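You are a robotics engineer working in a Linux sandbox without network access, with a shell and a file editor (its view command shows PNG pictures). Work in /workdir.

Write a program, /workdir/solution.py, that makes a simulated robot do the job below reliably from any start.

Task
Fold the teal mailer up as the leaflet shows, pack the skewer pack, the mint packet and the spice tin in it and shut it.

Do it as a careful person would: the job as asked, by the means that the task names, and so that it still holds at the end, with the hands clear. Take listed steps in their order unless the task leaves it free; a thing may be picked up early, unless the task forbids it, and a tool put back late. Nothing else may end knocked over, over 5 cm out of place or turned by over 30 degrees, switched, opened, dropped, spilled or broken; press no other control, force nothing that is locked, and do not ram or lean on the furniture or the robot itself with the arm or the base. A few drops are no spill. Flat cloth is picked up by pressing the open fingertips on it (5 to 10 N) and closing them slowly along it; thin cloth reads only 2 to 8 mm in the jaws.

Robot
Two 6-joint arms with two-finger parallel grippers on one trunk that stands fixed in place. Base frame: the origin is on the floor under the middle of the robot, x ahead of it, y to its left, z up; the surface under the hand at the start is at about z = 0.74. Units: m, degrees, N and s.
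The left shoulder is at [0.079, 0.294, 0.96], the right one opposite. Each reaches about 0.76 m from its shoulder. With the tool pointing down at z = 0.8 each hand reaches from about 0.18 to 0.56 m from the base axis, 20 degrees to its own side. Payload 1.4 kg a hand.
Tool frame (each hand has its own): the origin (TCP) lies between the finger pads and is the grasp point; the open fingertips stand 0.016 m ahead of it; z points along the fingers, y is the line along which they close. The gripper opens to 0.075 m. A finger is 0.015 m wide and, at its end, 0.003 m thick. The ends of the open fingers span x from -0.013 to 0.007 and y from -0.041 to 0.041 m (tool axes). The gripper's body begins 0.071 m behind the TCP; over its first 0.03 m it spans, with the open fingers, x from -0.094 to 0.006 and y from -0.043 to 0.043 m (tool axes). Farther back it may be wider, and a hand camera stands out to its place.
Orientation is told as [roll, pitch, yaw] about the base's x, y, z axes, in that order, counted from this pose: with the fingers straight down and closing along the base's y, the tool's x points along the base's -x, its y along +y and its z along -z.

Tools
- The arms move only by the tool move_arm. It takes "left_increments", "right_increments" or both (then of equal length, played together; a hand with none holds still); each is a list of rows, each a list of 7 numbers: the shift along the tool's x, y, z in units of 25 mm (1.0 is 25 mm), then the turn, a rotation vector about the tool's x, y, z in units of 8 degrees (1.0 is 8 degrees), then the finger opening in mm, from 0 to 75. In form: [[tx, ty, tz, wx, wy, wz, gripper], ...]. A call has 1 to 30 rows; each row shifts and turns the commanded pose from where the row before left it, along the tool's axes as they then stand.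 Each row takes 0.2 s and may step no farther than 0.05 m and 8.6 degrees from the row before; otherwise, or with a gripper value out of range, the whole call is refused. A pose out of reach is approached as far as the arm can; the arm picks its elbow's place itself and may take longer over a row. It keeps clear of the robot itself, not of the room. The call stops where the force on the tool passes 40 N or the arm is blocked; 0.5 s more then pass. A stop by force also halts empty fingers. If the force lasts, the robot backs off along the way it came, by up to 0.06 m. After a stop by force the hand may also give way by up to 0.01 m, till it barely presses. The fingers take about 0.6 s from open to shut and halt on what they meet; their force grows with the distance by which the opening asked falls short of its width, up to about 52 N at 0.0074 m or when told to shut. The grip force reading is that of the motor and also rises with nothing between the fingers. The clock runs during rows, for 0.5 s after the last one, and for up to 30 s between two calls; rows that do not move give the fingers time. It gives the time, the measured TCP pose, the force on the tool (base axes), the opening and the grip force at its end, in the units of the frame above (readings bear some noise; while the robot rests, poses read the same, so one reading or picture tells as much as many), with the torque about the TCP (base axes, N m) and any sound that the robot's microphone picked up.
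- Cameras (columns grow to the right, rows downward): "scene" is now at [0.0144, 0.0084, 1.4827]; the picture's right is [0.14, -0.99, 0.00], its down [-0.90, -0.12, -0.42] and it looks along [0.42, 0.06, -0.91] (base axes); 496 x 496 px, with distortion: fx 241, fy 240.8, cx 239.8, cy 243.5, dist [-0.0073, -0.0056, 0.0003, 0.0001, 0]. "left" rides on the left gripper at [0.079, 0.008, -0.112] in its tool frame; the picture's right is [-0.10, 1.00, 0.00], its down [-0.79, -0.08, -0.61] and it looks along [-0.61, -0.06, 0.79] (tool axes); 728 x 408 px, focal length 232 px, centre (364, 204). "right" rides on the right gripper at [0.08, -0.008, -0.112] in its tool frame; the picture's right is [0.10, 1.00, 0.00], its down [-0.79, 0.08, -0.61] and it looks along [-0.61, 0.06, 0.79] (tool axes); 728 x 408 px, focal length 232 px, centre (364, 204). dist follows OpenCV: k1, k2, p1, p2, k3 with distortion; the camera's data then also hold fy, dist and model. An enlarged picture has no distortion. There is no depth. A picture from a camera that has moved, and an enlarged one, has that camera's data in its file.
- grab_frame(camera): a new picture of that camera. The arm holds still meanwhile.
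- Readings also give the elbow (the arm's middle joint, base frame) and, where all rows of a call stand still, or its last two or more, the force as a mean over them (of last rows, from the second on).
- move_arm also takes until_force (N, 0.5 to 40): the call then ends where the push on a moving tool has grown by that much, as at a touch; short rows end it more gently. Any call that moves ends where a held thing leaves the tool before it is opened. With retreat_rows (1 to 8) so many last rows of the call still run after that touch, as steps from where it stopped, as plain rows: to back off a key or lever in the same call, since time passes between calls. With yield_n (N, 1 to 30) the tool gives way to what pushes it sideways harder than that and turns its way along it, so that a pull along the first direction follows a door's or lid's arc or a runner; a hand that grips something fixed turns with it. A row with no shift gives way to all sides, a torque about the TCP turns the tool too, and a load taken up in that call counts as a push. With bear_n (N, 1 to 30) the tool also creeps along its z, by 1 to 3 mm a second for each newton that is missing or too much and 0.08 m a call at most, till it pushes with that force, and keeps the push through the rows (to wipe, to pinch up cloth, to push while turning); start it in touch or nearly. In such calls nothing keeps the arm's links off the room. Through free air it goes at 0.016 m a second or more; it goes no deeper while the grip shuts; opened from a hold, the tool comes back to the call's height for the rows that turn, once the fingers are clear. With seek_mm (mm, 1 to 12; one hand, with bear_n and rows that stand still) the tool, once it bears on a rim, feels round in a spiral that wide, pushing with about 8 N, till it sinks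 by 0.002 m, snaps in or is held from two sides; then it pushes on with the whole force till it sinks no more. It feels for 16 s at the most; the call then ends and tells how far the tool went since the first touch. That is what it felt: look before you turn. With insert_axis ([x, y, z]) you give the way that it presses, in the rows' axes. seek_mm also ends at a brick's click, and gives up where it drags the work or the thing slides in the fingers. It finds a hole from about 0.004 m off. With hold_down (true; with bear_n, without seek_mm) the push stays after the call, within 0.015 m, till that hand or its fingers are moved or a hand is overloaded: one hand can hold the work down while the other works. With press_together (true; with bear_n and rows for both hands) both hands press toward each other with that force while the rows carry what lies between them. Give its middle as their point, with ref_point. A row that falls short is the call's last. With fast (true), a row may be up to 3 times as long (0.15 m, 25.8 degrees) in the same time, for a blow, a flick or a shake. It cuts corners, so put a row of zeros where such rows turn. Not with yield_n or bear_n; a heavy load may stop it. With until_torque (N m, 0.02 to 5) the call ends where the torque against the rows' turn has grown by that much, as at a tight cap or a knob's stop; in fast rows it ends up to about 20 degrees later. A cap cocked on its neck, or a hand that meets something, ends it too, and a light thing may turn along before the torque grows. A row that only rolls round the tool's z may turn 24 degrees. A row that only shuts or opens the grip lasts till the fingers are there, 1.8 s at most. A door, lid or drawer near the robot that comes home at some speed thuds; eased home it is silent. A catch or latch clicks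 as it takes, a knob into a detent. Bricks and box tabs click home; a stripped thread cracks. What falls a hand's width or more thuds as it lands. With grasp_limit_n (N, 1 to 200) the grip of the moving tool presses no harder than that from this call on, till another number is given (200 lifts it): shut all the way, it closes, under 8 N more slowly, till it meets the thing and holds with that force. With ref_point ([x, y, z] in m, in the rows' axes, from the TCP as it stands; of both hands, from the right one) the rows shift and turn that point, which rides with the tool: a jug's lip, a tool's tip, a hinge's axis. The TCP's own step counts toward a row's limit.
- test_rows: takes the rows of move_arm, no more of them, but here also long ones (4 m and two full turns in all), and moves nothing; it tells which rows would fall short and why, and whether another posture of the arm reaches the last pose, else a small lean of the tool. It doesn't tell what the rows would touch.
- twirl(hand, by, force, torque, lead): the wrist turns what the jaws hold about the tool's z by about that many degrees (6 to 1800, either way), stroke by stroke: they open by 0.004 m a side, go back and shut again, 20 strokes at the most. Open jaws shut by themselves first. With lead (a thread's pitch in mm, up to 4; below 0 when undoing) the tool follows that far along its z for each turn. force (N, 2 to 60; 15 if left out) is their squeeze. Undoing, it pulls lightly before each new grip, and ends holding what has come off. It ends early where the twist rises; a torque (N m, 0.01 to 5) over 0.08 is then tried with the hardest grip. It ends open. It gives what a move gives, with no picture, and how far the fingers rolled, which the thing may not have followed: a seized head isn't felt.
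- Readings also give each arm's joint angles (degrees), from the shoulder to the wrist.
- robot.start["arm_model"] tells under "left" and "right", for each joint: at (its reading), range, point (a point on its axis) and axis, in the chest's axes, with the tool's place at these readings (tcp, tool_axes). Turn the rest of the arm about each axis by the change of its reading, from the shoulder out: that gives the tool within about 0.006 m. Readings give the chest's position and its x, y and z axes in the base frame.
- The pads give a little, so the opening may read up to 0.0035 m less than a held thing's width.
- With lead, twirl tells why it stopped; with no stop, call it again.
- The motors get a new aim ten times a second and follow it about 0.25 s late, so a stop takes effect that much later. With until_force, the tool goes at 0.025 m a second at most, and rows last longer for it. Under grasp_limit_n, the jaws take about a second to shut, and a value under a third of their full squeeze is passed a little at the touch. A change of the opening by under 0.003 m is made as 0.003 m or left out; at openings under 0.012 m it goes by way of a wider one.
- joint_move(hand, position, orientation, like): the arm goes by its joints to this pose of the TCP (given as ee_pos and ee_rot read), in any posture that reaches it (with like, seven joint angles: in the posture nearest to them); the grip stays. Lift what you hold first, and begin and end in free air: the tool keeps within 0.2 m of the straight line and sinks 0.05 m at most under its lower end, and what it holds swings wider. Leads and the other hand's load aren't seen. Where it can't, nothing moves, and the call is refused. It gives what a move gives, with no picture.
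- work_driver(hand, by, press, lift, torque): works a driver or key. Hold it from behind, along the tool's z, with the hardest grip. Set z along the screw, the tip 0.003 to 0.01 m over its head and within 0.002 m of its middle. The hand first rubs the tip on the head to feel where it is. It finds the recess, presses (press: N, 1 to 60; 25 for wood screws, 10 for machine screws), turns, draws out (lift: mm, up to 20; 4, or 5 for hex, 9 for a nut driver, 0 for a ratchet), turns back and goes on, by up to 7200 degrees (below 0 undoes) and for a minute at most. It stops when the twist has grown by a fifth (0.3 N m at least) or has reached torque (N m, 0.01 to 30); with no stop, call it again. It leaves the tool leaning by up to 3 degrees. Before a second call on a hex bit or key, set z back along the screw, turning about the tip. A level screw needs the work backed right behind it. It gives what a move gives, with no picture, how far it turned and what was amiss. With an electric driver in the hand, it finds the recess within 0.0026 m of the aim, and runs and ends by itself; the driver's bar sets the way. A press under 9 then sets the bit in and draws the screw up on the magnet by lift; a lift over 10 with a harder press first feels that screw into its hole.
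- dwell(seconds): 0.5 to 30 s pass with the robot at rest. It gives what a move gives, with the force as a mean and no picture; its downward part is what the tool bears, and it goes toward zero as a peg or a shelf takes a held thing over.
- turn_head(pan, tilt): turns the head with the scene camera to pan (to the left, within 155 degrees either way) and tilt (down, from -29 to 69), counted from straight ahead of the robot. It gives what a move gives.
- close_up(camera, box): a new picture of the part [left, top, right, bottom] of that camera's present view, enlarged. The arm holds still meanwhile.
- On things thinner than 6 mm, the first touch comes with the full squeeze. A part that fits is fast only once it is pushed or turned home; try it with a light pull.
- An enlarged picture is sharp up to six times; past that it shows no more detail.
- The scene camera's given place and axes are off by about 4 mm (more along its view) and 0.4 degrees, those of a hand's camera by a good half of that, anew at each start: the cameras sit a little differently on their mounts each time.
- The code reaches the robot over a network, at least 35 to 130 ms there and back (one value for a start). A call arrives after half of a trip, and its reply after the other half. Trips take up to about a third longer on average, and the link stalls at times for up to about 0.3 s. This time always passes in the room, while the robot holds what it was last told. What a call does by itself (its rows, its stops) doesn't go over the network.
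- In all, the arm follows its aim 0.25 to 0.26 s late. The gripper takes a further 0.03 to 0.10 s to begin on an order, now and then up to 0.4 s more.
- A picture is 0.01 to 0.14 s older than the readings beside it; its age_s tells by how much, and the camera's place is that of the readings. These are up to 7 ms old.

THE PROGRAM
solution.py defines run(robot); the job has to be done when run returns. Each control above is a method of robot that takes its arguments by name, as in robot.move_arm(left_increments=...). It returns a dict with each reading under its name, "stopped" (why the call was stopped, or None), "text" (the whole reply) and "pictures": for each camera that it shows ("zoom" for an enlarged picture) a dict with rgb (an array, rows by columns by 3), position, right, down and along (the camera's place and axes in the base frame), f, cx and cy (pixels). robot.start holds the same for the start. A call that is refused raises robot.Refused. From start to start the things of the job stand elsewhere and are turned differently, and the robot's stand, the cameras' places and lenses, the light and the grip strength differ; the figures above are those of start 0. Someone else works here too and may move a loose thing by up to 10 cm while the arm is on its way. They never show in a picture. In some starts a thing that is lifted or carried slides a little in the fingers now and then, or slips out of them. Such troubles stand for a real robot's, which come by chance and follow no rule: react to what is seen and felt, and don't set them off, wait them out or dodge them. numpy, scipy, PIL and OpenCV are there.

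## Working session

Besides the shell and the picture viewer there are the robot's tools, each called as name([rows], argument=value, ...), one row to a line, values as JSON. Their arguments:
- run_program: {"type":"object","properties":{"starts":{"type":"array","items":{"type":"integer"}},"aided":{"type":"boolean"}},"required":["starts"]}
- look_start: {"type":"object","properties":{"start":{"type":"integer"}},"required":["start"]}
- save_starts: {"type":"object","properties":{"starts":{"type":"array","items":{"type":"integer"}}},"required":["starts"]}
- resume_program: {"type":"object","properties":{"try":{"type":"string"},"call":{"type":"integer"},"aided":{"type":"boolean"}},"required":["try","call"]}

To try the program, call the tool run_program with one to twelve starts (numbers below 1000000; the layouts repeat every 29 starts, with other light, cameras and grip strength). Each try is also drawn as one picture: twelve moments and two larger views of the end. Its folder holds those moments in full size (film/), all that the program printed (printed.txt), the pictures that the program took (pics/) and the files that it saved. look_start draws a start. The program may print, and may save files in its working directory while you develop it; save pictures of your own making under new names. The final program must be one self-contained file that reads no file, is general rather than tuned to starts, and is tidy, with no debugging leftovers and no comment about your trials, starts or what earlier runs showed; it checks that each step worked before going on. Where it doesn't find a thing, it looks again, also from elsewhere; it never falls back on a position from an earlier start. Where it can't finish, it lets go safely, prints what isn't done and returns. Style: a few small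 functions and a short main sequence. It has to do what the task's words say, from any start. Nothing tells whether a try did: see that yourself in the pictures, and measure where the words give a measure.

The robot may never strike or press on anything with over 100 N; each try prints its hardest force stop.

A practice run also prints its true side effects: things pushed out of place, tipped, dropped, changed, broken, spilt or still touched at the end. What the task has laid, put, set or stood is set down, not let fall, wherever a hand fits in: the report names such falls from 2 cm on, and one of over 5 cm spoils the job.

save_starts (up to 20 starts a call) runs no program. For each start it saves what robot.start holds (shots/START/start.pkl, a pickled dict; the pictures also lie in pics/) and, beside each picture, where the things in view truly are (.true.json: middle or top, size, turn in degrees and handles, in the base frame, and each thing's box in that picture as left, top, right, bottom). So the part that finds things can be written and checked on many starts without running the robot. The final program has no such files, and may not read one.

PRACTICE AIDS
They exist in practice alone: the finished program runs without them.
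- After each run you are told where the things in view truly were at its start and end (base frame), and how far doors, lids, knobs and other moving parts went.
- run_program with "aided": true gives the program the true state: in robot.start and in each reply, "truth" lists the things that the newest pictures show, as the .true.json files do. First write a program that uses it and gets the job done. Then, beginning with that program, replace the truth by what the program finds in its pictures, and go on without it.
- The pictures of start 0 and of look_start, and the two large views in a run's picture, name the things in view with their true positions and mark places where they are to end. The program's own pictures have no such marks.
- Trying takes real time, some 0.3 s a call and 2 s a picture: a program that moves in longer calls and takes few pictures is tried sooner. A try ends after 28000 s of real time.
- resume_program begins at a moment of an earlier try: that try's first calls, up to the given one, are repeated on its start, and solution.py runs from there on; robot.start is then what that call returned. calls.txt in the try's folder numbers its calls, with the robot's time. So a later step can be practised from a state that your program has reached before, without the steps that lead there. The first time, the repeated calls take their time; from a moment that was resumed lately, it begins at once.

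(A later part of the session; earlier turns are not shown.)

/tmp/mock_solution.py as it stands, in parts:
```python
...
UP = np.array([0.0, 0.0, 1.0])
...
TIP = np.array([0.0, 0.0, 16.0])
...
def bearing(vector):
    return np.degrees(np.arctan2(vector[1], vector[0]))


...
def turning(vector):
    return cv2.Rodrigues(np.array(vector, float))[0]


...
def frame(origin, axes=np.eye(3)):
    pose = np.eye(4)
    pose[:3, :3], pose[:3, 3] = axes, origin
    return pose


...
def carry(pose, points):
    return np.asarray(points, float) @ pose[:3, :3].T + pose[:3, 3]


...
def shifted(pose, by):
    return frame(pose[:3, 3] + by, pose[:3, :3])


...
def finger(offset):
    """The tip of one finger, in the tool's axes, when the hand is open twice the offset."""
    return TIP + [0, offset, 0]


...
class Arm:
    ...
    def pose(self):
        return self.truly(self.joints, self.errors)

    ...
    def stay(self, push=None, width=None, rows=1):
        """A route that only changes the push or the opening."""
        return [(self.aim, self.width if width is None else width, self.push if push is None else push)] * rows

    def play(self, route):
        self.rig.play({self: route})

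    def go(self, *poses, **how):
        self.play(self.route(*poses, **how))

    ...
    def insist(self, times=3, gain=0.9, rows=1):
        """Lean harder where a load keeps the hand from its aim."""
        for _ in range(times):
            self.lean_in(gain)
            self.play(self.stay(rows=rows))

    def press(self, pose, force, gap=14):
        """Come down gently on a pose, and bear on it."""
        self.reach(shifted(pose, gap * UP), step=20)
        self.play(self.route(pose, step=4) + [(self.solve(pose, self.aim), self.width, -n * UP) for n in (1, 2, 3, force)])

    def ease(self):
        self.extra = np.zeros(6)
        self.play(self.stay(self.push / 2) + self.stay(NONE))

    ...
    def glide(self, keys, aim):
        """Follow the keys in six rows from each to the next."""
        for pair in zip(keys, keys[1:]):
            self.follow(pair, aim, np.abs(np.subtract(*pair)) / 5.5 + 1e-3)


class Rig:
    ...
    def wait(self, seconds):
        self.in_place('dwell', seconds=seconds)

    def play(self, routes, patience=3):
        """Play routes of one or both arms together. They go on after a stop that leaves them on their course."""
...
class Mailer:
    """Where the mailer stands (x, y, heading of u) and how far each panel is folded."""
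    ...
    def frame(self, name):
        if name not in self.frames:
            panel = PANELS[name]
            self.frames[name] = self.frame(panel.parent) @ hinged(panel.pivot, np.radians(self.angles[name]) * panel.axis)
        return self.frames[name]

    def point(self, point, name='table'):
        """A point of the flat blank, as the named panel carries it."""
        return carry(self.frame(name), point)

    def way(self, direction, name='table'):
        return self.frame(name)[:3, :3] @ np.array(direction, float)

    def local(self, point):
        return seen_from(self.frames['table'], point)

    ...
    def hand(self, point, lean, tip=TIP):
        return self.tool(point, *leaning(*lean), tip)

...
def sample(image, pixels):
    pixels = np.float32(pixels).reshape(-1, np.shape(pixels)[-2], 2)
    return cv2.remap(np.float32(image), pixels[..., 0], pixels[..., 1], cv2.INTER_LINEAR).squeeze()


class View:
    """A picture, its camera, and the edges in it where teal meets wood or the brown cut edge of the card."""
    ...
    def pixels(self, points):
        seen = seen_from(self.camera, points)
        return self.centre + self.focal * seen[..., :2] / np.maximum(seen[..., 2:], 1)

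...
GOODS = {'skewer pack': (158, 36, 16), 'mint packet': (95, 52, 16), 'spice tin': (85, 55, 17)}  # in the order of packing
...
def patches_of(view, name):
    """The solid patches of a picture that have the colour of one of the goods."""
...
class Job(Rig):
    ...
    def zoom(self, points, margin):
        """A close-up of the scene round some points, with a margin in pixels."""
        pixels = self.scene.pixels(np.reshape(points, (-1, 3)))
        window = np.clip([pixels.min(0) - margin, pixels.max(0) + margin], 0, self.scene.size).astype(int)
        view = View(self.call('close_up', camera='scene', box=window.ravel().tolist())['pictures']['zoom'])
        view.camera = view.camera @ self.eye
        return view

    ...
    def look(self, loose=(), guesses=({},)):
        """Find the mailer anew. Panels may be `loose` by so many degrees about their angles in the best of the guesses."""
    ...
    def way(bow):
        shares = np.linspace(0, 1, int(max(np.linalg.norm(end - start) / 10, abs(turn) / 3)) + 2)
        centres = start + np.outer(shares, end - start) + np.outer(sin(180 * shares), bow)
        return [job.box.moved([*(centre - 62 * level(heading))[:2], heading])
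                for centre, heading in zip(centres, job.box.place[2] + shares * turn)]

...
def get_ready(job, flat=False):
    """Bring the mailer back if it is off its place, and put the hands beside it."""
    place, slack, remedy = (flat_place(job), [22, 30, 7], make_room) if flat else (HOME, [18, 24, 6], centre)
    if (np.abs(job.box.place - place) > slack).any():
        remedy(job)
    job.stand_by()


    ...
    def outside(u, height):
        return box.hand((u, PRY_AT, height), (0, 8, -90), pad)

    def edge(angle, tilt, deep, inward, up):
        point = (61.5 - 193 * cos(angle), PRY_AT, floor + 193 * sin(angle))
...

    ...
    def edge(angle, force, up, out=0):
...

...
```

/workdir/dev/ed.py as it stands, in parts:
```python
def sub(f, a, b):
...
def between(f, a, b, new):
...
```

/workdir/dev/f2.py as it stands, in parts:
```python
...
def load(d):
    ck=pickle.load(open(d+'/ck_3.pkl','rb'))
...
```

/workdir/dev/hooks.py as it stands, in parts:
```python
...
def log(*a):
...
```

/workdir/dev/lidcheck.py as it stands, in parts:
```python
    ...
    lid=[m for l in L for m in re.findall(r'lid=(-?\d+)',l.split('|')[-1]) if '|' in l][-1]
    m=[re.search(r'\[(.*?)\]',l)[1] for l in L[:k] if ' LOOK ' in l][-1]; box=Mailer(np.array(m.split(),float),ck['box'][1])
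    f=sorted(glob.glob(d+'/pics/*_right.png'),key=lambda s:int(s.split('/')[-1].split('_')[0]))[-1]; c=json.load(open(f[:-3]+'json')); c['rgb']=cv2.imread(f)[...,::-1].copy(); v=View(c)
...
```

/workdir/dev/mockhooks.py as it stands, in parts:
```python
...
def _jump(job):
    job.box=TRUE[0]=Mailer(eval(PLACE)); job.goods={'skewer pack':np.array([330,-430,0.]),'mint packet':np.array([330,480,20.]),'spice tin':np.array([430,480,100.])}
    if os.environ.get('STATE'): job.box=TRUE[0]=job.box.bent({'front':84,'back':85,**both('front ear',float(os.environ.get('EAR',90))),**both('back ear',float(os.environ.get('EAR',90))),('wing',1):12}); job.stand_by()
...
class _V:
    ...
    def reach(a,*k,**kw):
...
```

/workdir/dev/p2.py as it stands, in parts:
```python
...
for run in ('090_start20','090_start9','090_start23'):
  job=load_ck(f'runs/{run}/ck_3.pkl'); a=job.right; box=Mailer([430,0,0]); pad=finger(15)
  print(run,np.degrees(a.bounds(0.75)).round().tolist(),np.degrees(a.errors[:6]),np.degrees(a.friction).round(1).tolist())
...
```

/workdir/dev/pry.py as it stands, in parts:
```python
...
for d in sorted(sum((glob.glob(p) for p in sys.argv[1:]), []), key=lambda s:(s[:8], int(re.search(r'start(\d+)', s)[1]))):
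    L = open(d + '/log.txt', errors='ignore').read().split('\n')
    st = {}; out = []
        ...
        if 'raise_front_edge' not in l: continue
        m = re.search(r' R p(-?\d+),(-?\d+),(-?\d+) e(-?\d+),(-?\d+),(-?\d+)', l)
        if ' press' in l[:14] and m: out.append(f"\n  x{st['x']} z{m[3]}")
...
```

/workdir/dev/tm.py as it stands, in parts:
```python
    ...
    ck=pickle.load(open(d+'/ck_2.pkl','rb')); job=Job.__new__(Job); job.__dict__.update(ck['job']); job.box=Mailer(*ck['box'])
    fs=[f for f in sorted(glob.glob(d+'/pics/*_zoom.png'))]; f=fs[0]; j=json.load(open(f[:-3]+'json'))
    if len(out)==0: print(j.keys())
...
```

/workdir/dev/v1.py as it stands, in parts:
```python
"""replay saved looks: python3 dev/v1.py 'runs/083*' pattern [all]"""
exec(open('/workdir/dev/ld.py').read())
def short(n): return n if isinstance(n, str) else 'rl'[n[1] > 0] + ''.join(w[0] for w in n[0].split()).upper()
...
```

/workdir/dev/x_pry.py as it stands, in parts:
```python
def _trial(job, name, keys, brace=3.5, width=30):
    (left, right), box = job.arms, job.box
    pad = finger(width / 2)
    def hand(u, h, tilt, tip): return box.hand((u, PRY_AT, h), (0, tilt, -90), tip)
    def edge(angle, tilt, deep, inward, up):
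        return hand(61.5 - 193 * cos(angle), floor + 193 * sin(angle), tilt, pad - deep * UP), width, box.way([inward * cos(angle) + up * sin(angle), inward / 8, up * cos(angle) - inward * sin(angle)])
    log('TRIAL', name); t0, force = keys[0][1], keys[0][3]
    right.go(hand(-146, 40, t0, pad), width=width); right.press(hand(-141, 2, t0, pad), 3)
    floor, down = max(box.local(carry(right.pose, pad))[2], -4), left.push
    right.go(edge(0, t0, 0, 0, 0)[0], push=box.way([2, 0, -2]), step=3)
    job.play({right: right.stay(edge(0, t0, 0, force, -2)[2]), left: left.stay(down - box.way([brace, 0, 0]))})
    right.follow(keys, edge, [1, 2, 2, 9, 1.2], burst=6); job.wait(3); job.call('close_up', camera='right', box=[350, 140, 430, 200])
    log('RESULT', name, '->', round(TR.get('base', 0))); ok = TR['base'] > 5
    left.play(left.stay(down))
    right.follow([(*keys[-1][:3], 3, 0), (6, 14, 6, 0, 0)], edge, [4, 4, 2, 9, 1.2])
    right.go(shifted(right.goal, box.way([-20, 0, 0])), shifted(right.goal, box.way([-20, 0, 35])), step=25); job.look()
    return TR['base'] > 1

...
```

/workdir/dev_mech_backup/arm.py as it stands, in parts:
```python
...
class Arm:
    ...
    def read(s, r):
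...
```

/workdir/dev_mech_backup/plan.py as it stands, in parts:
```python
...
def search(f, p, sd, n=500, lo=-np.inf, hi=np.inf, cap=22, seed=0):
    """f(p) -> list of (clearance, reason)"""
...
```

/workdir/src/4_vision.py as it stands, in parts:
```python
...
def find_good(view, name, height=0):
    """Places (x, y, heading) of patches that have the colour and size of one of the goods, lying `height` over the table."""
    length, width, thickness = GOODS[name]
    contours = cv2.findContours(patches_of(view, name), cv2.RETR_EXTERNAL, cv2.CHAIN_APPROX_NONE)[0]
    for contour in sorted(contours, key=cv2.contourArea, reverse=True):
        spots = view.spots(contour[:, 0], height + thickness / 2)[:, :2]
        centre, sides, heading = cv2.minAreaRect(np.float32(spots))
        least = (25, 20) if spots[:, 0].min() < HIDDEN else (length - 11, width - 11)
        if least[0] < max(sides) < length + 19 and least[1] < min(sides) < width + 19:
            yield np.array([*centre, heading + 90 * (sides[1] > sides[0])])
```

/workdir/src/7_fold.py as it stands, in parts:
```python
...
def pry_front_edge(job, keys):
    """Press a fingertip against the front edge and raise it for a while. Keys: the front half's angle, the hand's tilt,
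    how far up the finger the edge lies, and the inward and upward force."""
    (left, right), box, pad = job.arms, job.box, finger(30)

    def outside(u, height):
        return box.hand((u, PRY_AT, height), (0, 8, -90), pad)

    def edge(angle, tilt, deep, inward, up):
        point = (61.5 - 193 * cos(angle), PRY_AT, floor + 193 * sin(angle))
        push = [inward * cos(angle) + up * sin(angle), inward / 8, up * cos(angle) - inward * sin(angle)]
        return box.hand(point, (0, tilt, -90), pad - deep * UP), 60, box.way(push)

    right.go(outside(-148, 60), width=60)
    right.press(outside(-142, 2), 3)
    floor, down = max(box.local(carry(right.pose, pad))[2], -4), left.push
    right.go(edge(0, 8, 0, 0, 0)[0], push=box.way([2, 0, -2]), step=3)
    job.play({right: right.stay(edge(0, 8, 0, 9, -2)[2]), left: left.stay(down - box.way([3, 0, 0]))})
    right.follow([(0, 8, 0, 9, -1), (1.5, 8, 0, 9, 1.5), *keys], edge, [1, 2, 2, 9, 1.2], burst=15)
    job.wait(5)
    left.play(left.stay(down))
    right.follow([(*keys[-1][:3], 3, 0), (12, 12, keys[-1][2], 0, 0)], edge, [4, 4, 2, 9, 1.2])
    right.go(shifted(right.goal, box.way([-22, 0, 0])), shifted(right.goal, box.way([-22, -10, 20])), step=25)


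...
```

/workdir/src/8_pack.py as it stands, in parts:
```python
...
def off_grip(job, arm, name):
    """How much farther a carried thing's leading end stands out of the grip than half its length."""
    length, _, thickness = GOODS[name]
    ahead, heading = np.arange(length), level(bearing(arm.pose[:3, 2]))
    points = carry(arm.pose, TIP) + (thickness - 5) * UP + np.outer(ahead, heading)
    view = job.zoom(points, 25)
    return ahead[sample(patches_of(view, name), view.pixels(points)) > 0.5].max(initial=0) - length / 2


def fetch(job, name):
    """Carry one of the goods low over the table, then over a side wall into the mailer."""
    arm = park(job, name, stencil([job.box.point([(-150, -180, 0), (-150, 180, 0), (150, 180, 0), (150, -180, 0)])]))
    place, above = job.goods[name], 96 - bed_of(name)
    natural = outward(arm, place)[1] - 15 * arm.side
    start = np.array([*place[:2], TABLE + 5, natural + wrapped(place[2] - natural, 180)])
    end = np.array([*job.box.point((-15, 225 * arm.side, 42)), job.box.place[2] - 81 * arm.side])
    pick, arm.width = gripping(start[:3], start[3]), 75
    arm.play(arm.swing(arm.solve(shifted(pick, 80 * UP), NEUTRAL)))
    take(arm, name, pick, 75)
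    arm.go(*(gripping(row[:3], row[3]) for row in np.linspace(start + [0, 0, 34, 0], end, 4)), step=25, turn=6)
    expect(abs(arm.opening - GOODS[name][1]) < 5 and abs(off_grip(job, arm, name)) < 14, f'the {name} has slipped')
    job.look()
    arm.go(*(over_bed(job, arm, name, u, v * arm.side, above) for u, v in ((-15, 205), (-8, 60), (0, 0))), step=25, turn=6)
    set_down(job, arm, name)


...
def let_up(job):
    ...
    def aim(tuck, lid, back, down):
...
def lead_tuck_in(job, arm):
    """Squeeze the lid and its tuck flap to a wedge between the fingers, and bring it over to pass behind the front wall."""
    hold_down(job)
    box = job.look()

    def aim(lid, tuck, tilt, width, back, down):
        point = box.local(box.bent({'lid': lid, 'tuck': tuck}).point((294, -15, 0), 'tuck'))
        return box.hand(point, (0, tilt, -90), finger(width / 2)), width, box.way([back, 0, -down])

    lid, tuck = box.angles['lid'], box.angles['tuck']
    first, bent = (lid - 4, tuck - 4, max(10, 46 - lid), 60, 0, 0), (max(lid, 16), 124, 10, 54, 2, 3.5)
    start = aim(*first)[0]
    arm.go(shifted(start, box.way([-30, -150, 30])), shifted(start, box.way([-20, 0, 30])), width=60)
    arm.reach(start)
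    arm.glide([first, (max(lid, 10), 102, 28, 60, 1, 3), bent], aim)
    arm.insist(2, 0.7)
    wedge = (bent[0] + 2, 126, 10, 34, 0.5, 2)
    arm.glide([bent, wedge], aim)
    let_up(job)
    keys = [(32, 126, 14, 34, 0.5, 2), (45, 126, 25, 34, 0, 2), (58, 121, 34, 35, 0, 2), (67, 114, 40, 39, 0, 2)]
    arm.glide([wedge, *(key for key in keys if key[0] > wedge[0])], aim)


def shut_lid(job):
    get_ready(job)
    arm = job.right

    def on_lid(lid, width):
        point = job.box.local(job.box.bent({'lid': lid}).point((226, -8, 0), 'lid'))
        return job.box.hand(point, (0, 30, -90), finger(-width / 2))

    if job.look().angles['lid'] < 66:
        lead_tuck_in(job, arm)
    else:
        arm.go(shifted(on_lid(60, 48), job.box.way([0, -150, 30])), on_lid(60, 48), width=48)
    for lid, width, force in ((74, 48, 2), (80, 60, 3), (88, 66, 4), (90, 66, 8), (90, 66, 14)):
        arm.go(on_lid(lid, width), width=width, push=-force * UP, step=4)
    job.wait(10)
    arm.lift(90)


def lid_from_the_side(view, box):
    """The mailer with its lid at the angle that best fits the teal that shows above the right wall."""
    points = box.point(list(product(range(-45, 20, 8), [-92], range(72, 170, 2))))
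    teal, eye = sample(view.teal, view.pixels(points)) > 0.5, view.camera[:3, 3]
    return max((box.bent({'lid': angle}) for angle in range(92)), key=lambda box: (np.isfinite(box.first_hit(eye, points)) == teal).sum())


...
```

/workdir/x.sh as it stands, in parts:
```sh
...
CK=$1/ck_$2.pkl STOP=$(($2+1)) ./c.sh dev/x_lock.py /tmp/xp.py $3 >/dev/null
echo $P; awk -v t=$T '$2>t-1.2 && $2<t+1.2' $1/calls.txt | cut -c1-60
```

```bash
cd /workdir; cat > dev/off.py <<'E'
exec(open('/workdir/dev/ld.py').read())
import json,os
tiles=[]
for d in sorted(glob.glob(sys.argv[1])):
    L=open(d+'/log.txt',errors='ignore').read().split('\n')
    calls=[l for l in open(d+'/calls.txt') if 'close_up' in l]
    zooms=sorted(glob.glob(d+'/pics/*_zoom.png'),key=lambda s:int(os.path.basename(s).split('_')[0]))
    eye=pickle.load(open(d+'/ck_3.pkl','rb'))['job']['eye']
    for i,l in enumerate(L):
        if not l.startswith('OFFGRIP'): continue
        name=' '.join(l.split()[1:3]); true=int(l.split()[4]); prev=L[i-1]; t=float(prev.split()[0])
        k=next(j for j,c in enumerate(calls) if float(c.split()[1])>t-0.6)
        f=zooms[k]; p=json.load(open(f[:-3]+'json')); p['rgb']=cv2.imread(f)[...,::-1]; v=View(p); v.camera=v.camera@eye
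        place=[float(x) for x in re.search(r'\[(.*?)\]',next(x for x in L[i::-1] if ' LOOK ' in x))[1].split()]
        side=1 if ' L p' in prev else -1
        tip=Mailer(place).point([float(x) for x in re.search(r' p(-?\d+),(-?\d+),(-?\d+)',prev).groups()])
        head=place[2]-81*side; length,width,th=GOODS[name]
        mask={'skewer pack': (v.yellowness > 0.6) & (v.redness > 0.1) & (v.redness < 0.43),'mint packet': (v.yellowness > 0.24) & (v.redness < 0.03),'spice tin': v.redness > 0.43}[name]
        out=[]
        for m in (patches_of(v,name),cv2.morphologyEx(np.uint8(mask),cv2.MORPH_OPEN,np.ones((7,7)))):
            grid=np.stack(np.meshgrid(np.arange(-length,length),np.arange(-width/2,width/2,2.),th-5,indexing='ij'),-1)[:,:,0]
            pts=carry(frame(tip,turning(np.radians(head)*UP)),grid.reshape(-1,3))
            seen=(sample(m,v.pixels(pts))>0.5).reshape(grid.shape[:2]).sum(1)>1
            a=grid[:,0,0][seen]
            out.append(f'lead {a.max(initial=0)-length/2:.0f} tail {a.min(initial=0)+length/2:.0f}')
        print(d[5:],name[:2],true,out,os.path.basename(f))
E
python3 dev/off.py 'runs/097*'
```

```text
097_start1 sk 3 ['lead 5 tail 5', 'lead 5 tail 5'] 554_zoom.png
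097_start1 mi -3 ['lead -0 tail 48', 'lead -0 tail -2'] 581_zoom.png
097_start1 sp -5 ['lead -2 tail 42', 'lead -2 tail -2'] 607_zoom.png
097_start12 sk -1 ['lead 1 tail 8', 'lead 1 tail 8'] 557_zoom.png
097_start12 mi -2 ['lead -0 tail 48', 'lead -0 tail -0'] 583_zoom.png
097_start12 sp -3 ['lead -2 tail 42', 'lead -2 tail -4'] 609_zoom.png
097_start18 sk -2 ['lead -8 tail -1', 'lead -8 tail 0'] 747_zoom.png
097_start18 mi 1 ['lead 2 tail 48', 'lead 2 tail 2'] 773_zoom.png
097_start18 sp -3 ['lead -2 tail 42', 'lead -2 tail -0'] 799_zoom.png
097_start19 sk -9 ['lead -6 tail -5', 'lead -6 tail -5'] 625_zoom.png
097_start19 mi -6 ['lead -2 tail -2', 'lead -2 tail -4'] 690_zoom.png
097_start19 sp -3 ['lead 0 tail 42', 'lead 0 tail 0'] 711_zoom.png
097_start2 sk -4 ['lead -1 tail 1', 'lead -1 tail 1'] 583_zoom.png
097_start2 mi -1 ['lead -0 tail 48', 'lead -0 tail -2'] 668_zoom.png
097_start2 sp -1 ['lead 0 tail 42', 'lead 0 tail 0'] 695_zoom.png
097_start20 sk -6 ['lead -5 tail -3', 'lead -5 tail -3'] 783_zoom.png
097_start20 mi -9 ['lead -6 tail -6', 'lead -6 tail -6'] 852_zoom.png
097_start20 sp -2 ['lead 0 tail 42', 'lead 0 tail 0'] 881_zoom.png
097_start5 sk -2 ['lead -1 tail -1', 'lead -1 tail -1'] 790_zoom.png
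097_start5 mi -5 ['lead -2 tail -2', 'lead -2 tail -4'] 817_zoom.png
097_start5 sp -8 ['lead -4 tail 42', 'lead -4 tail -6'] 846_zoom.png
097_start9 sk -5 ['lead -2 tail -3', 'lead -2 tail -3'] 598_zoom.png
097_start9 mi -2 ['lead -0 tail 48', 'lead -0 tail -2'] 623_zoom.png
097_start9 sp -7 ['lead -4 tail 42', 'lead -4 tail -4'] 653_zoom.png
```

```bash
cd /workdir; cat src/6_prepare.py
```

```text
# ---------------------------------------------------------------- making room

HOME = np.array([432.0, 0.0, 0.0])  # where both hands work best on the mailer
HANDS_ROOM = [(-130, -330, 0), (-130, 330, 0), (80, 330, 0), (80, -330, 0)]


def footprint(*boxes, margin=0):
    shape = stencil([box.corners(name) for box in boxes for name in PANELS])
    return cv2.dilate(shape, np.ones((1 + 2 * int(margin / CELL),) * 2))


def clash(a, b):
    return np.count_nonzero(a & b)


def outward(arm, points):
    """How far from the arm's shoulder points lie, and in which direction."""
    way = np.asarray(points)[..., :2] - arm.pivots[0, :2]
    return np.linalg.norm(way, axis=-1), bearing(way.T).T


def slide(job, tracks):
    """Press fingertips on a flat thing and slide it slowly along with them; `tracks` gives each arm's points.

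    The finger with the longer way to go presses harder."""
    poses, routes = {}, {}
    ways = {arm: np.linalg.norm(np.diff(track, axis=0), axis=1).sum() for arm, track in tracks.items()}
    for arm, track in tracks.items():
        far, heading = outward(arm, track)
        tilt = np.interp(far.max(), [440, 550, 700], [5, 22, 52])
        lean = leaning(heading.mean(), tilt, 80 * arm.side * (tilt > 25 or len(tracks) == 1))
        points = np.vstack([np.linspace(a, b, 3, endpoint=False) for a, b in zip(track, track[1:])] + [track[-1]])
        poses[arm], arm.width = [tool(point, *lean) for point in points], 0
    job.play({arm: arm.swing(arm.solve(shifted(poses[arm][0], 110 * UP), NEUTRAL)) for arm in tracks})
    for arm in tracks:
        force = 4 + 5.5 * ways[arm] / max(ways.values())
        arm.press(poses[arm][0], force, 18)
        joints, routes[arm] = arm.aim, []
        for pose, ahead in zip(poses[arm], np.gradient([carry(pose, TIP) for pose in poses[arm]], axis=0)):
            joints = arm.solve(pose, joints)
            routes[arm].append((joints, 0, force * (0.55 * ahead / (np.linalg.norm(ahead) + 0.2) - UP)))
    with suppress(Trouble):  # a finger that drops off an edge can stop the arm
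        job.play(routes)
    for arm in tracks:
        arm.lift()
    job.stand_back()


def parking_spot(job, name, arm, taken):
    """The nearest spot for one of the goods that is free and within the arm's easy reach."""
    place = job.goods[name]
    others = stencil([outline_of(other, where, 22) for other, where in job.goods.items() if other != name])
    unfit, in_the_way = taken | others | ~job.table, others | footprint(job.box)

    def cost(spot):
        there = [*spot, place[2]]
        way = cv2.convexHull(np.float32([*outline_of(name, place), *outline_of(name, there)])[:, :2].copy())[:, 0]
        awkward = max(0, outward(arm, spot)[0] - 440, 265 - spot[0], 360 - np.hypot(spot[0], max(0, abs(spot[1]) - 280)))
        return (10 * clash(stencil([outline_of(name, there, 10)]), unfit) + 2 * clash(stencil([way]), in_the_way)
                + 10 * awkward + np.linalg.norm(spot - place[:2]))

    spots = [np.array([x, arm.side * y]) for x in range(280, 500, 15) for y in range(160, 620, 15)]
    best = min(spots, key=cost)
    return best if cost(best) < cost(place[:2]) - 120 else None


def park(job, name, taken):
    """Slide one of the goods off the taken part of the table and into reach; gives the arm on its side."""
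    for _ in range(8):
        place = job.find(name)
        arm = job.left if place[1] > job.box.place[1] else job.right
        spot = parking_spot(job, name, arm, taken)
        if spot is None:
            return arm
        ends = [(*point, TABLE + GOODS[name][2] - 5) for point in (place[:2], spot)]
        slide(job, {arm: np.linspace(*ends, int(np.linalg.norm(spot - place[:2]) / 14) + 2)})
    raise Trouble(f'the {name} does not go out of the way')


def obstacles(job):
    return (~job.table & (CHART[..., 0] > job.edge + 60)) | (CHART[..., 0] < 110)


def hindrance(job, place, margin):
    """How badly the blank lies there for folding: near obstacles, or with its front edge just at the table's."""
    box = Mailer(place)
    inside = box.point((-131.5, PRY_AT, 0))[0] - job.edge
    return 10 * clash(footprint(box, margin=margin), obstacles(job)) + 300 * (-6 - margin < inside < 14 + margin)


def flat_place(job):
    """Where the flat blank is to lie, with its lid away from the robot."""
    def cost(place):
        x, y, heading = place
        return hindrance(job, place, 12) + 3 * abs(x - 425 + y / 4) + y + 8 * abs(heading - y / 16)

    return np.array(min(product(range(385, 441, 5), range(0, 131, 10), range(0, 11, 2)), key=cost))


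def way_to(job, place):
    """The blank at short steps from where it lies to `place`, on a bow that passes the obstacles."""
    start, end = job.box.point((62, 0, 0)), job.box.moved(place).point((62, 0, 0))
    turn, blocked = wrapped(place[2] - job.box.place[2]), obstacles(job)

    def way(bow):
        shares = np.linspace(0, 1, int(max(np.linalg.norm(end - start) / 10, abs(turn) / 3)) + 2)
        centres = start + np.outer(shares, end - start) + np.outer(sin(180 * shares), bow)
        return [job.box.moved([*(centre - 62 * level(heading))[:2], heading])
                for centre, heading in zip(centres, job.box.place[2] + shares * turn)]

    return way(min(product((0, -35, -70), (0, 40, 80, 120), [0]),
                   key=lambda bow: 5 * clash(footprint(*way(bow), margin=8), blocked) + np.linalg.norm(bow)))


def free_card(box):
    """Points well inside the panels that lie flat, and well away from those that stand."""
    lying = [box.corners(name) for name in PANELS if box.corners(name)[:, 2].max() < TABLE + 14]
    standing = [box.corners(name) for name in PANELS if box.corners(name)[:, 2].max() >= TABLE + 14]
    free = cv2.erode(stencil(lying), np.ones((9, 9))) > cv2.dilate(stencil(standing), np.ones((33, 33)))
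    points = np.array([*product(range(-115, 310, 20), range(-230, 231, 20), [CARD - 1])])
    return points[sample(free, cells(box.point(points))) > 0.5]


def longest_stroke(job, way):
    """Tracks of two fingertips, far apart, that slide the mailer as far as they can along a way."""
    contacts = free_card(way[0])
    tracks = np.array([box.point(contacts) for box in way])
    room = CELL * sample(cv2.distanceTransform(np.uint8(~obstacles(job)), cv2.DIST_L2, 3), cells(tracks))
    far, heading = np.swapaxes([outward(arm, tracks) for arm in job.arms], 0, 1)
    fit = (230 < far) & (far < 600) & (np.abs(heading) < 50) & (tracks[..., 0] > max(295, job.edge + 30)) & (room > 60)
    apart = np.linalg.norm(contacts[:, None] - contacts, axis=2)
    fit = fit[0, :, :, None] & fit[1, :, None] & (tracks[:, :, None, 1] - tracks[:, None, :, 1] > 190) & (apart > 280)
    fit = np.logical_and.accumulate(fit)
    strain = (fit * np.maximum(far[0, :, :, None], far[1, :, None])).max(0)
    pair = np.unravel_index(np.argmax(fit.sum(0) + np.minimum(apart, 380) / 100 - np.maximum(strain - 440, 0) ** 2 / 1500), apart.shape)
    count = fit[:, pair[0], pair[1]].sum()
    expect(count > 1, 'the blank is out of reach')
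    return {arm: tracks[:count, contact] for arm, contact in zip(job.arms, pair)}


def shove(job, way):
    """Slide the flat blank along a way, as far as one stroke goes."""
    tracks = longest_stroke(job, way)
    slide(job, tracks)
    job.box = way[int(0.7 * len(tracks[job.left]))]


def haul(job, way):
    """Pinch the standing front wall from above, and lead the mailer along a way by it."""
    arm = job.left if way[0].place[1] > way[-1].place[1] else job.right
    poses = [box.pinching('front', (-112, 0), -25 * arm.side, arm.side) for box in way]
    arm.width = 40
    arm.play(arm.swing(arm.solve(shifted(drawn_back(poses[0], 60), [0, 90 * arm.side, 30]), NEUTRAL)))
    arm.go(drawn_back(poses[0], 60))
    arm.reach(drawn_back(poses[0], 26))
    arm.reach(poses[0], step=8)
    arm.pinch('front wall')
    arm.reach(*poses[1:], step=6)
    job.box = way[-1]
    arm.let_go()
    arm.go(shifted(arm.goal, [0, 90 * arm.side, 30]))
    job.stand_back()


def bring(job, place, good_enough):
    """Slide the goods aside and the mailer to a place."""
    job.stand_back()
    for _ in range(20):
        job.look()
        way = way_to(job, place)
        taken = footprint(*way[1:], margin=12) | stencil([box.point(HANDS_ROOM) for box in (way[-1], Mailer(HOME))])
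        for name in job.unpacked:
            with suppress(Trouble):  # the card may hide it for now
                job.find(name)
        for name in list(job.goods):
            park(job, name, taken)
        if good_enough(job.look().place):
            return
        (haul if job.box.angles['front'] > 55 else shove)(job, way_to(job, place))
    raise Trouble('the mailer does not go to its place')


def make_room(job):
    place = flat_place(job)
    bring(job, place, lambda now: (np.abs(now - place) < [10, 15, 3]).all() and hindrance(job, now, 4) <= hindrance(job, place, 12))


def centre(job):
    bring(job, HOME, lambda now: (np.abs(now - HOME) < [10, 14, 3]).all())


def get_ready(job, flat=False):
    """Bring the mailer back if it is off its place, and put the hands beside it."""
    place, slack, remedy = (flat_place(job), [22, 30, 7], make_room) if flat else (HOME, [18, 24, 6], centre)
    if (np.abs(job.box.place - place) > slack).any():
        remedy(job)
    job.stand_by()
```

```bash
cd /workdir; cat > /tmp/e.py <<'E'
exec(open('dev/ed.py').read())
sub(F, """    right.press(outside(-142, 2), 3)
    floor, down = max(box.local(carry(right.pose, pad))[2], -4), left.push
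    right.go(edge(0, 8, 0, 0, 0)[0], push=box.way([2, 0, -2]), step=3)
    job.play({right: right.stay(edge(0, 8, 0, 9, -2)[2]), left: left.stay(down - box.way([3, 0, 0]))})
""", """    right.press(outside(-142, 2), 4.5)
    floor, down = max(box.local(carry(right.pose, pad))[2], -4), left.push
    right.go(edge(0, 8, 0, 0, 0)[0], push=box.way([3, 0, -4]), step=3)
    job.play({right: right.stay(edge(0, 8, 0, 9, -3)[2]), left: left.stay(0.9 * down - box.way([2.5, 0, 0]))})
""")
between(K, '    length, _, thickness = GOODS[name]\n    ahead', '\n\ndef fetch', """    length, width, thickness = GOODS[name]
    top = np.array(list(product(range(length), range(-width // 2, width // 2, 4), [thickness - 5])))
    points = carry(frame(carry(arm.pose, TIP), turning(np.radians(bearing(arm.pose[:3, 2])) * UP)), top)
    view = job.zoom(points, 25)
    return max(top[sample(patches_of(view, name), view.pixels(points)) > 0.5, 0], default=length / 2) - length / 2
""")
between(K, "    lid, tuck = box.angles['lid'], box.angles['tuck']\n", '\n\ndef lid_from_the_side', """    lid, tuck = box.angles['lid'], box.angles['tuck']
    first, bent = (lid - 4, tuck - 4, max(10, 46 - lid), 60, 0, 0), (np.clip(lid, 16, 40), 124, 10, 54, 2, 3.5)
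    start = aim(*first)[0]
    arm.go(shifted(start, box.way([-30, -150, 30])), shifted(start, box.way([-20, 0, 30])), width=60)
    arm.reach(start)
    arm.glide([first, (np.clip(lid, 10, 45), 102, 28, 60, 1, 3), bent], aim)
    arm.insist(2, 0.7)
    wedge = (max(bent[0] + 2, 32), 126, 14, 34, 0.5, 2)
    arm.glide([bent, (bent[0] + 2, 126, 10, 34, 0.5, 2), wedge], aim)
    let_up(job)
    arm.glide([wedge, (45, 126, 25, 34, 0, 2), (58, 121, 34, 35, 0, 2), (67, 114, 37, 39, 0, 2)], aim)
    arm.insist(1, 0.7)


def shut_lid(job):
    \"\"\"Once the tuck flap is in, one finger presses the lid home, and the other is turned and opened clear of the front wall.\"\"\"
    get_ready(job)
    arm = job.right

    def on_lid(lid, width):
        point = job.box.local(job.box.bent({'lid': lid}).point((226, -8, 0), 'lid'))
        return job.box.hand(point, (0, 15, -90), finger(-width / 2))

    if job.look().angles['lid'] < 66:
        lead_tuck_in(job, arm)
    else:
        arm.go(shifted(on_lid(60, 48), job.box.way([0, -150, 30])), on_lid(60, 48), width=48)
    for lid, width, force in ((76, 46, 2), (78, 60, 2), (80, 74, 3), (88, 74, 4), (90, 74, 8), (90, 74, 14)):
        arm.go(on_lid(lid, width), width=width, push=-force * UP, step=4)
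    job.wait(10)
    arm.ease()
    arm.go(*(shifted(arm.goal, job.box.way(way)) for way in ([0, 0, 60], [-20, 0, 150], [-20, -150, 150])))
""")
sub(P, "    if (np.abs(job.box.place - place) > slack).any():\n", "    if (np.abs(job.box.place - place) > slack).any() and job.box.angles['lid'] < 20:\n")
sub(P, '"""Bring the mailer back if it is off its place, and put', '"""Bring the mailer back if it is off its place and the lid leaves room for that, and put')
E
python3 /tmp/e.py; cat dev/ed.py; sed -n '/^def off_grip/,/^def fetch/p' src/8_pack.py; cat m.sh c.sh; ./c.sh; PACKED=1 STEPS='[14,15,16,17]' ./m.sh 0 | grep -v "body 90\|finger 90" | cut -c1-170 | tail -30
```

```text
def sub(f, a, b):
    s=open(f).read(); assert s.count(a)==1, (f, a, s.count(a)); open(f,'w').write(s.replace(a,b))
def between(f, a, b, new):
    s=open(f).read(); i=s.index(a); j=s.index(b,i) if b else len(s); open(f,'w').write(s[:i]+new+s[j:])
G,A,M,V,J,P,F,K,R=['/workdir/src/'+n+'.py' for n in '1_geometry 2_arms 3_mailer 4_vision 5_job 6_prepare 7_fold 8_pack 9_run'.split()]
def off_grip(job, arm, name):
    """How much farther a carried thing's leading end stands out of the grip than half its length."""
    length, width, thickness = GOODS[name]
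    top = np.array(list(product(range(length), range(-width // 2, width // 2, 4), [thickness - 5])))
    points = carry(frame(carry(arm.pose, TIP), turning(np.radians(bearing(arm.pose[:3, 2])) * UP)), top)
    view = job.zoom(points, 25)
    return max(top[sample(patches_of(view, name), view.pixels(points)) > 0.5, 0], default=length / 2) - length / 2


def fetch(job, name):
#!/bin/bash
# [PLACE='[420,0,0]'] [ONLY=1] ./m.sh [start] : dry run of src on the mock
cd /workdir; cat src/*.py > /tmp/mock_solution.py; python3 dev/mock2.py "$@" 2>&1 | tail -${T:-40} | cut -c1-200
#!/bin/bash
# [CK=runs/X/ck_N.pkl] [STOP=n] ./c.sh [extra.py] : build solution.py with the dev hooks
cd /workdir; cat src/*.py dev/hooks.py "$@" > solution.py
[ -n "$STOP" ] && echo "STOP = $STOP" >> solution.py
if [ -n "$CK" ]; then python3 - <<P
import pickle,os,zlib,base64
raw=open('$CK','rb').read(); open('solution.py','a').write(f"CK = '{base64.b64encode(zlib.compress(raw)).decode()}'\n")
t=pickle.loads(raw)['t']; d=os.path.dirname('$CK')
L=[l.split() for l in open(d+'/calls.txt')]; print('RESUME',os.path.basename(d),[(l[0],l[3][:9]) for l in L if l[0].isdigit() and abs(float(l[1])-t)<0.06])
P
fi
python3 -m py_compile solution.py
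Traceback (most recent call last):
  File "/workdir/dev/mock2.py", line 88, in <module>
    try: run(r)
         ~~~^^^
  File "solution.py", line 1755, in run
  File "<string>", line 52, in carry_out
  File "solution.py", line 1541, in pack
  File "solution.py", line 1508, in fetch
  File "solution.py", line 972, in park
  File "<string>", line 22, in _find
KeyError: 'spice tin'
```

```bash
cd /workdir; sed -n 40,90p dev/mock2.py | cut -c1-220
```

```text
        os.environ.get('FAST') or _check(g, st, box, key)
    return _play(g, routes)
Rig.play = play
_solve = Arm.solve; _bent = Mailer.bent
def bent(box, angles): BENT[0] = angles; return _bent(box, angles)
Mailer.bent = bent
def solve(a, T, q, *k, **kw):
    try: q = _solve(a, T, q, *k, **kw)
    except Trouble:
        if not (k or kw): print('UNREACHABLE', where(), a.name, T[:3, 3].round(), T[:3, 2].round(2), np.degrees(q).round())
        raise
    if sys._getframe(1).f_code.co_name == 'follow' and BENT[0]: TRACE[q.tobytes()] = BENT[0]
    BENT[0] = None
    turned = np.degrees(np.linalg.norm(step_between(a.forward(q)[0], T)[1])); key = (where(), 'leaned')
    if turned > 3 and turned > worst.get(key, (0,))[0] and not (k or kw): worst[key] = (turned, a.name + str(np.degrees(q).round()))
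    return q
Arm.solve = solve
class Robot:
    Refused = RuntimeError
    def __init__(s):
        s.start = pickle.load(open(f'/workdir/shots/{n}/start.pkl', 'rb')); T = {}
        for c in ('scene', 'left', 'right'):
            for t in json.load(open(f'/workdir/shots/{n}/pics/000_{c}.true.json'))['things']: T[t['name']] = t
        s.things = T; s.r = dict(s.start); s.t = 0; s.rig = Rig(s)
        s.q = {a: a.joints for a in s.rig.arms}; s.qc = dict(s.q); s.cmd = {a: a.order for a in s.rig.arms}
    def move_arm(s, **kw):
        for a in s.rig.arms:
            h = a.name
            for r in kw.get(h + '_increments', []):
                assert np.linalg.norm(r[:3]) <= 2 and np.linalg.norm(r[3:6]) <= 8.6 / 8 and 0 <= r[6] <= 75, r
                s.cmd[a] = s.cmd[a] @ nudge(np.r_[np.array(r[:3]) * 25, np.radians(np.array(r[3:6]) * 8)])
                lim = a.limits.copy(); a.limits = lim + np.radians([[-3],[3]])
                try: s.qc[a] = _solve(a, s.cmd[a], s.qc[a], 2)
                except Trouble: print('MOCK short', h, s.cmd[a][:3, 3])
                a.limits = lim
                s.q[a] = np.clip(s.q[a], s.qc[a] - FRICTION[0], s.qc[a] - FRICTION[1]); s.r[h + '_width'] = max(r[6], 2.5) / 1000
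            F = a.forward(s.q[a])[0]; s.r[h + '_ee_pos'] = list(F[:3, 3] / 1000); s.r[h + '_ee_rot'] = list(Rotation.from_matrix(F[:3, :3] * [-1, 1, -1]).as_euler('xyz', degrees=True))
            s.r[h + '_joint angles'] = list(np.insert(np.degrees(s.q[a]), 2, 0))
        s.t += 0.6 + 0.2 * max(len(kw.get(h + '_increments', [])) for h in ('left', 'right')); s.r['time_s'] = round(s.t, 1); s.r['heard'] = os.environ.get('SOUND','click, click')
        return dict(s.r)
    def dwell(s, seconds): s.t += seconds; return dict(s.r)
    def joint_move(s, **kw): return dict(s.r)
    def turn_head(s, **kw): return dict(s.r)
    def grab_frame(s, camera): return {'pictures': {camera: s.start['pictures'][camera]}}
    def close_up(s, camera, box): return {'pictures': {'zoom': s.start['pictures'][camera]}}
if os.path.exists('log.txt'): os.remove('log.txt')
r = Robot()
if os.path.exists('/workdir/dev/mockhooks.py') and 'Job' in globals(): exec(open('/workdir/dev/mockhooks.py').read())
try: run(r)
finally:
    G = {}
```

```bash
cd /workdir; sed -n 35,60p dev/mockhooks.py | cut -c1-200; PLACE='[430,0,0]' PACKED=1 STEPS='[14,15,16,17]' ./m.sh 0 | grep -v "body 90\|finger 90" | cut -c1-170 | tail -30
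```

```text
calibrate=lambda *a:None
_grip=Arm.grip
def grip(a,width,limit=200):
    _grip(a,width,limit)
    if limit<200: HELD[0]=GOODS.get(sys._getframe(1).f_locals.get('name'),(0,0))[1]
    else: HELD[0]=0
Arm.grip=grip; HELD=[0]; Arm.opening=property(lambda a:max(HELD[0],1000*a.rig.reply[a.name+'_width']))
def _jump(job):
    job.box=TRUE[0]=Mailer(eval(PLACE)); job.goods={'skewer pack':np.array([330,-430,0.]),'mint packet':np.array([330,480,20.]),'spice tin':np.array([430,480,100.])}
    if os.environ.get('STATE'): job.box=TRUE[0]=job.box.bent({'front':84,'back':85,**both('front ear',float(os.environ.get('EAR',90))),**both('back ear',float(os.environ.get('EAR',90))),('wing',1):12}
def _report(job): print(n,'edge',round(job.edge),'at',job.box.place.round(),*STROKES)
STEPS[0]=('survey',_survey,None)
if PLACE: STEPS[1:3]=[('jump',_jump,None)]
if ONLY: STEPS[1:]=[STEPS[2]]
STEPS.insert(2 if ONLY or PLACE else 3,('report',_report,None))
def carry_out(job,step,check):
    for _ in range(int(os.environ.get('TRIES',1))):
        try: step(job); check and check(job); return True
        except Trouble as t: print('TROUBLE',t)
    return False

if os.environ.get('STEPS'): STEPS[3:]=[STEPS[i] for i in eval(os.environ['STEPS'])]
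_rse=raise_side_edge
def raise_side_edge(*a): _rse(*a); return True

class _V:
0 edge 204 at [430.   0.   0.]
The mailer is folded, packed and shut.
fold_tuck leaned 5 right[  12.   43.  134.  -85.   29. -105.] at 1587,1589
mock ok 197 s
```

```bash
cd /workdir; ./c.sh; tail -c 300 solution.py
```

```text
bot, job.reply, job.first, FIRST = robot, robot.start, ck['start'], ck['i']; job.__dict__.update(ck['job']); job.box = Mailer(*ck['box'])
    job.scene = View.__new__(View); job.scene.__dict__.update(ck['scene'])
    for a, d in zip(job.arms, ck['arms']): a.__dict__.update(d)
Job.__init__ = _resume
```

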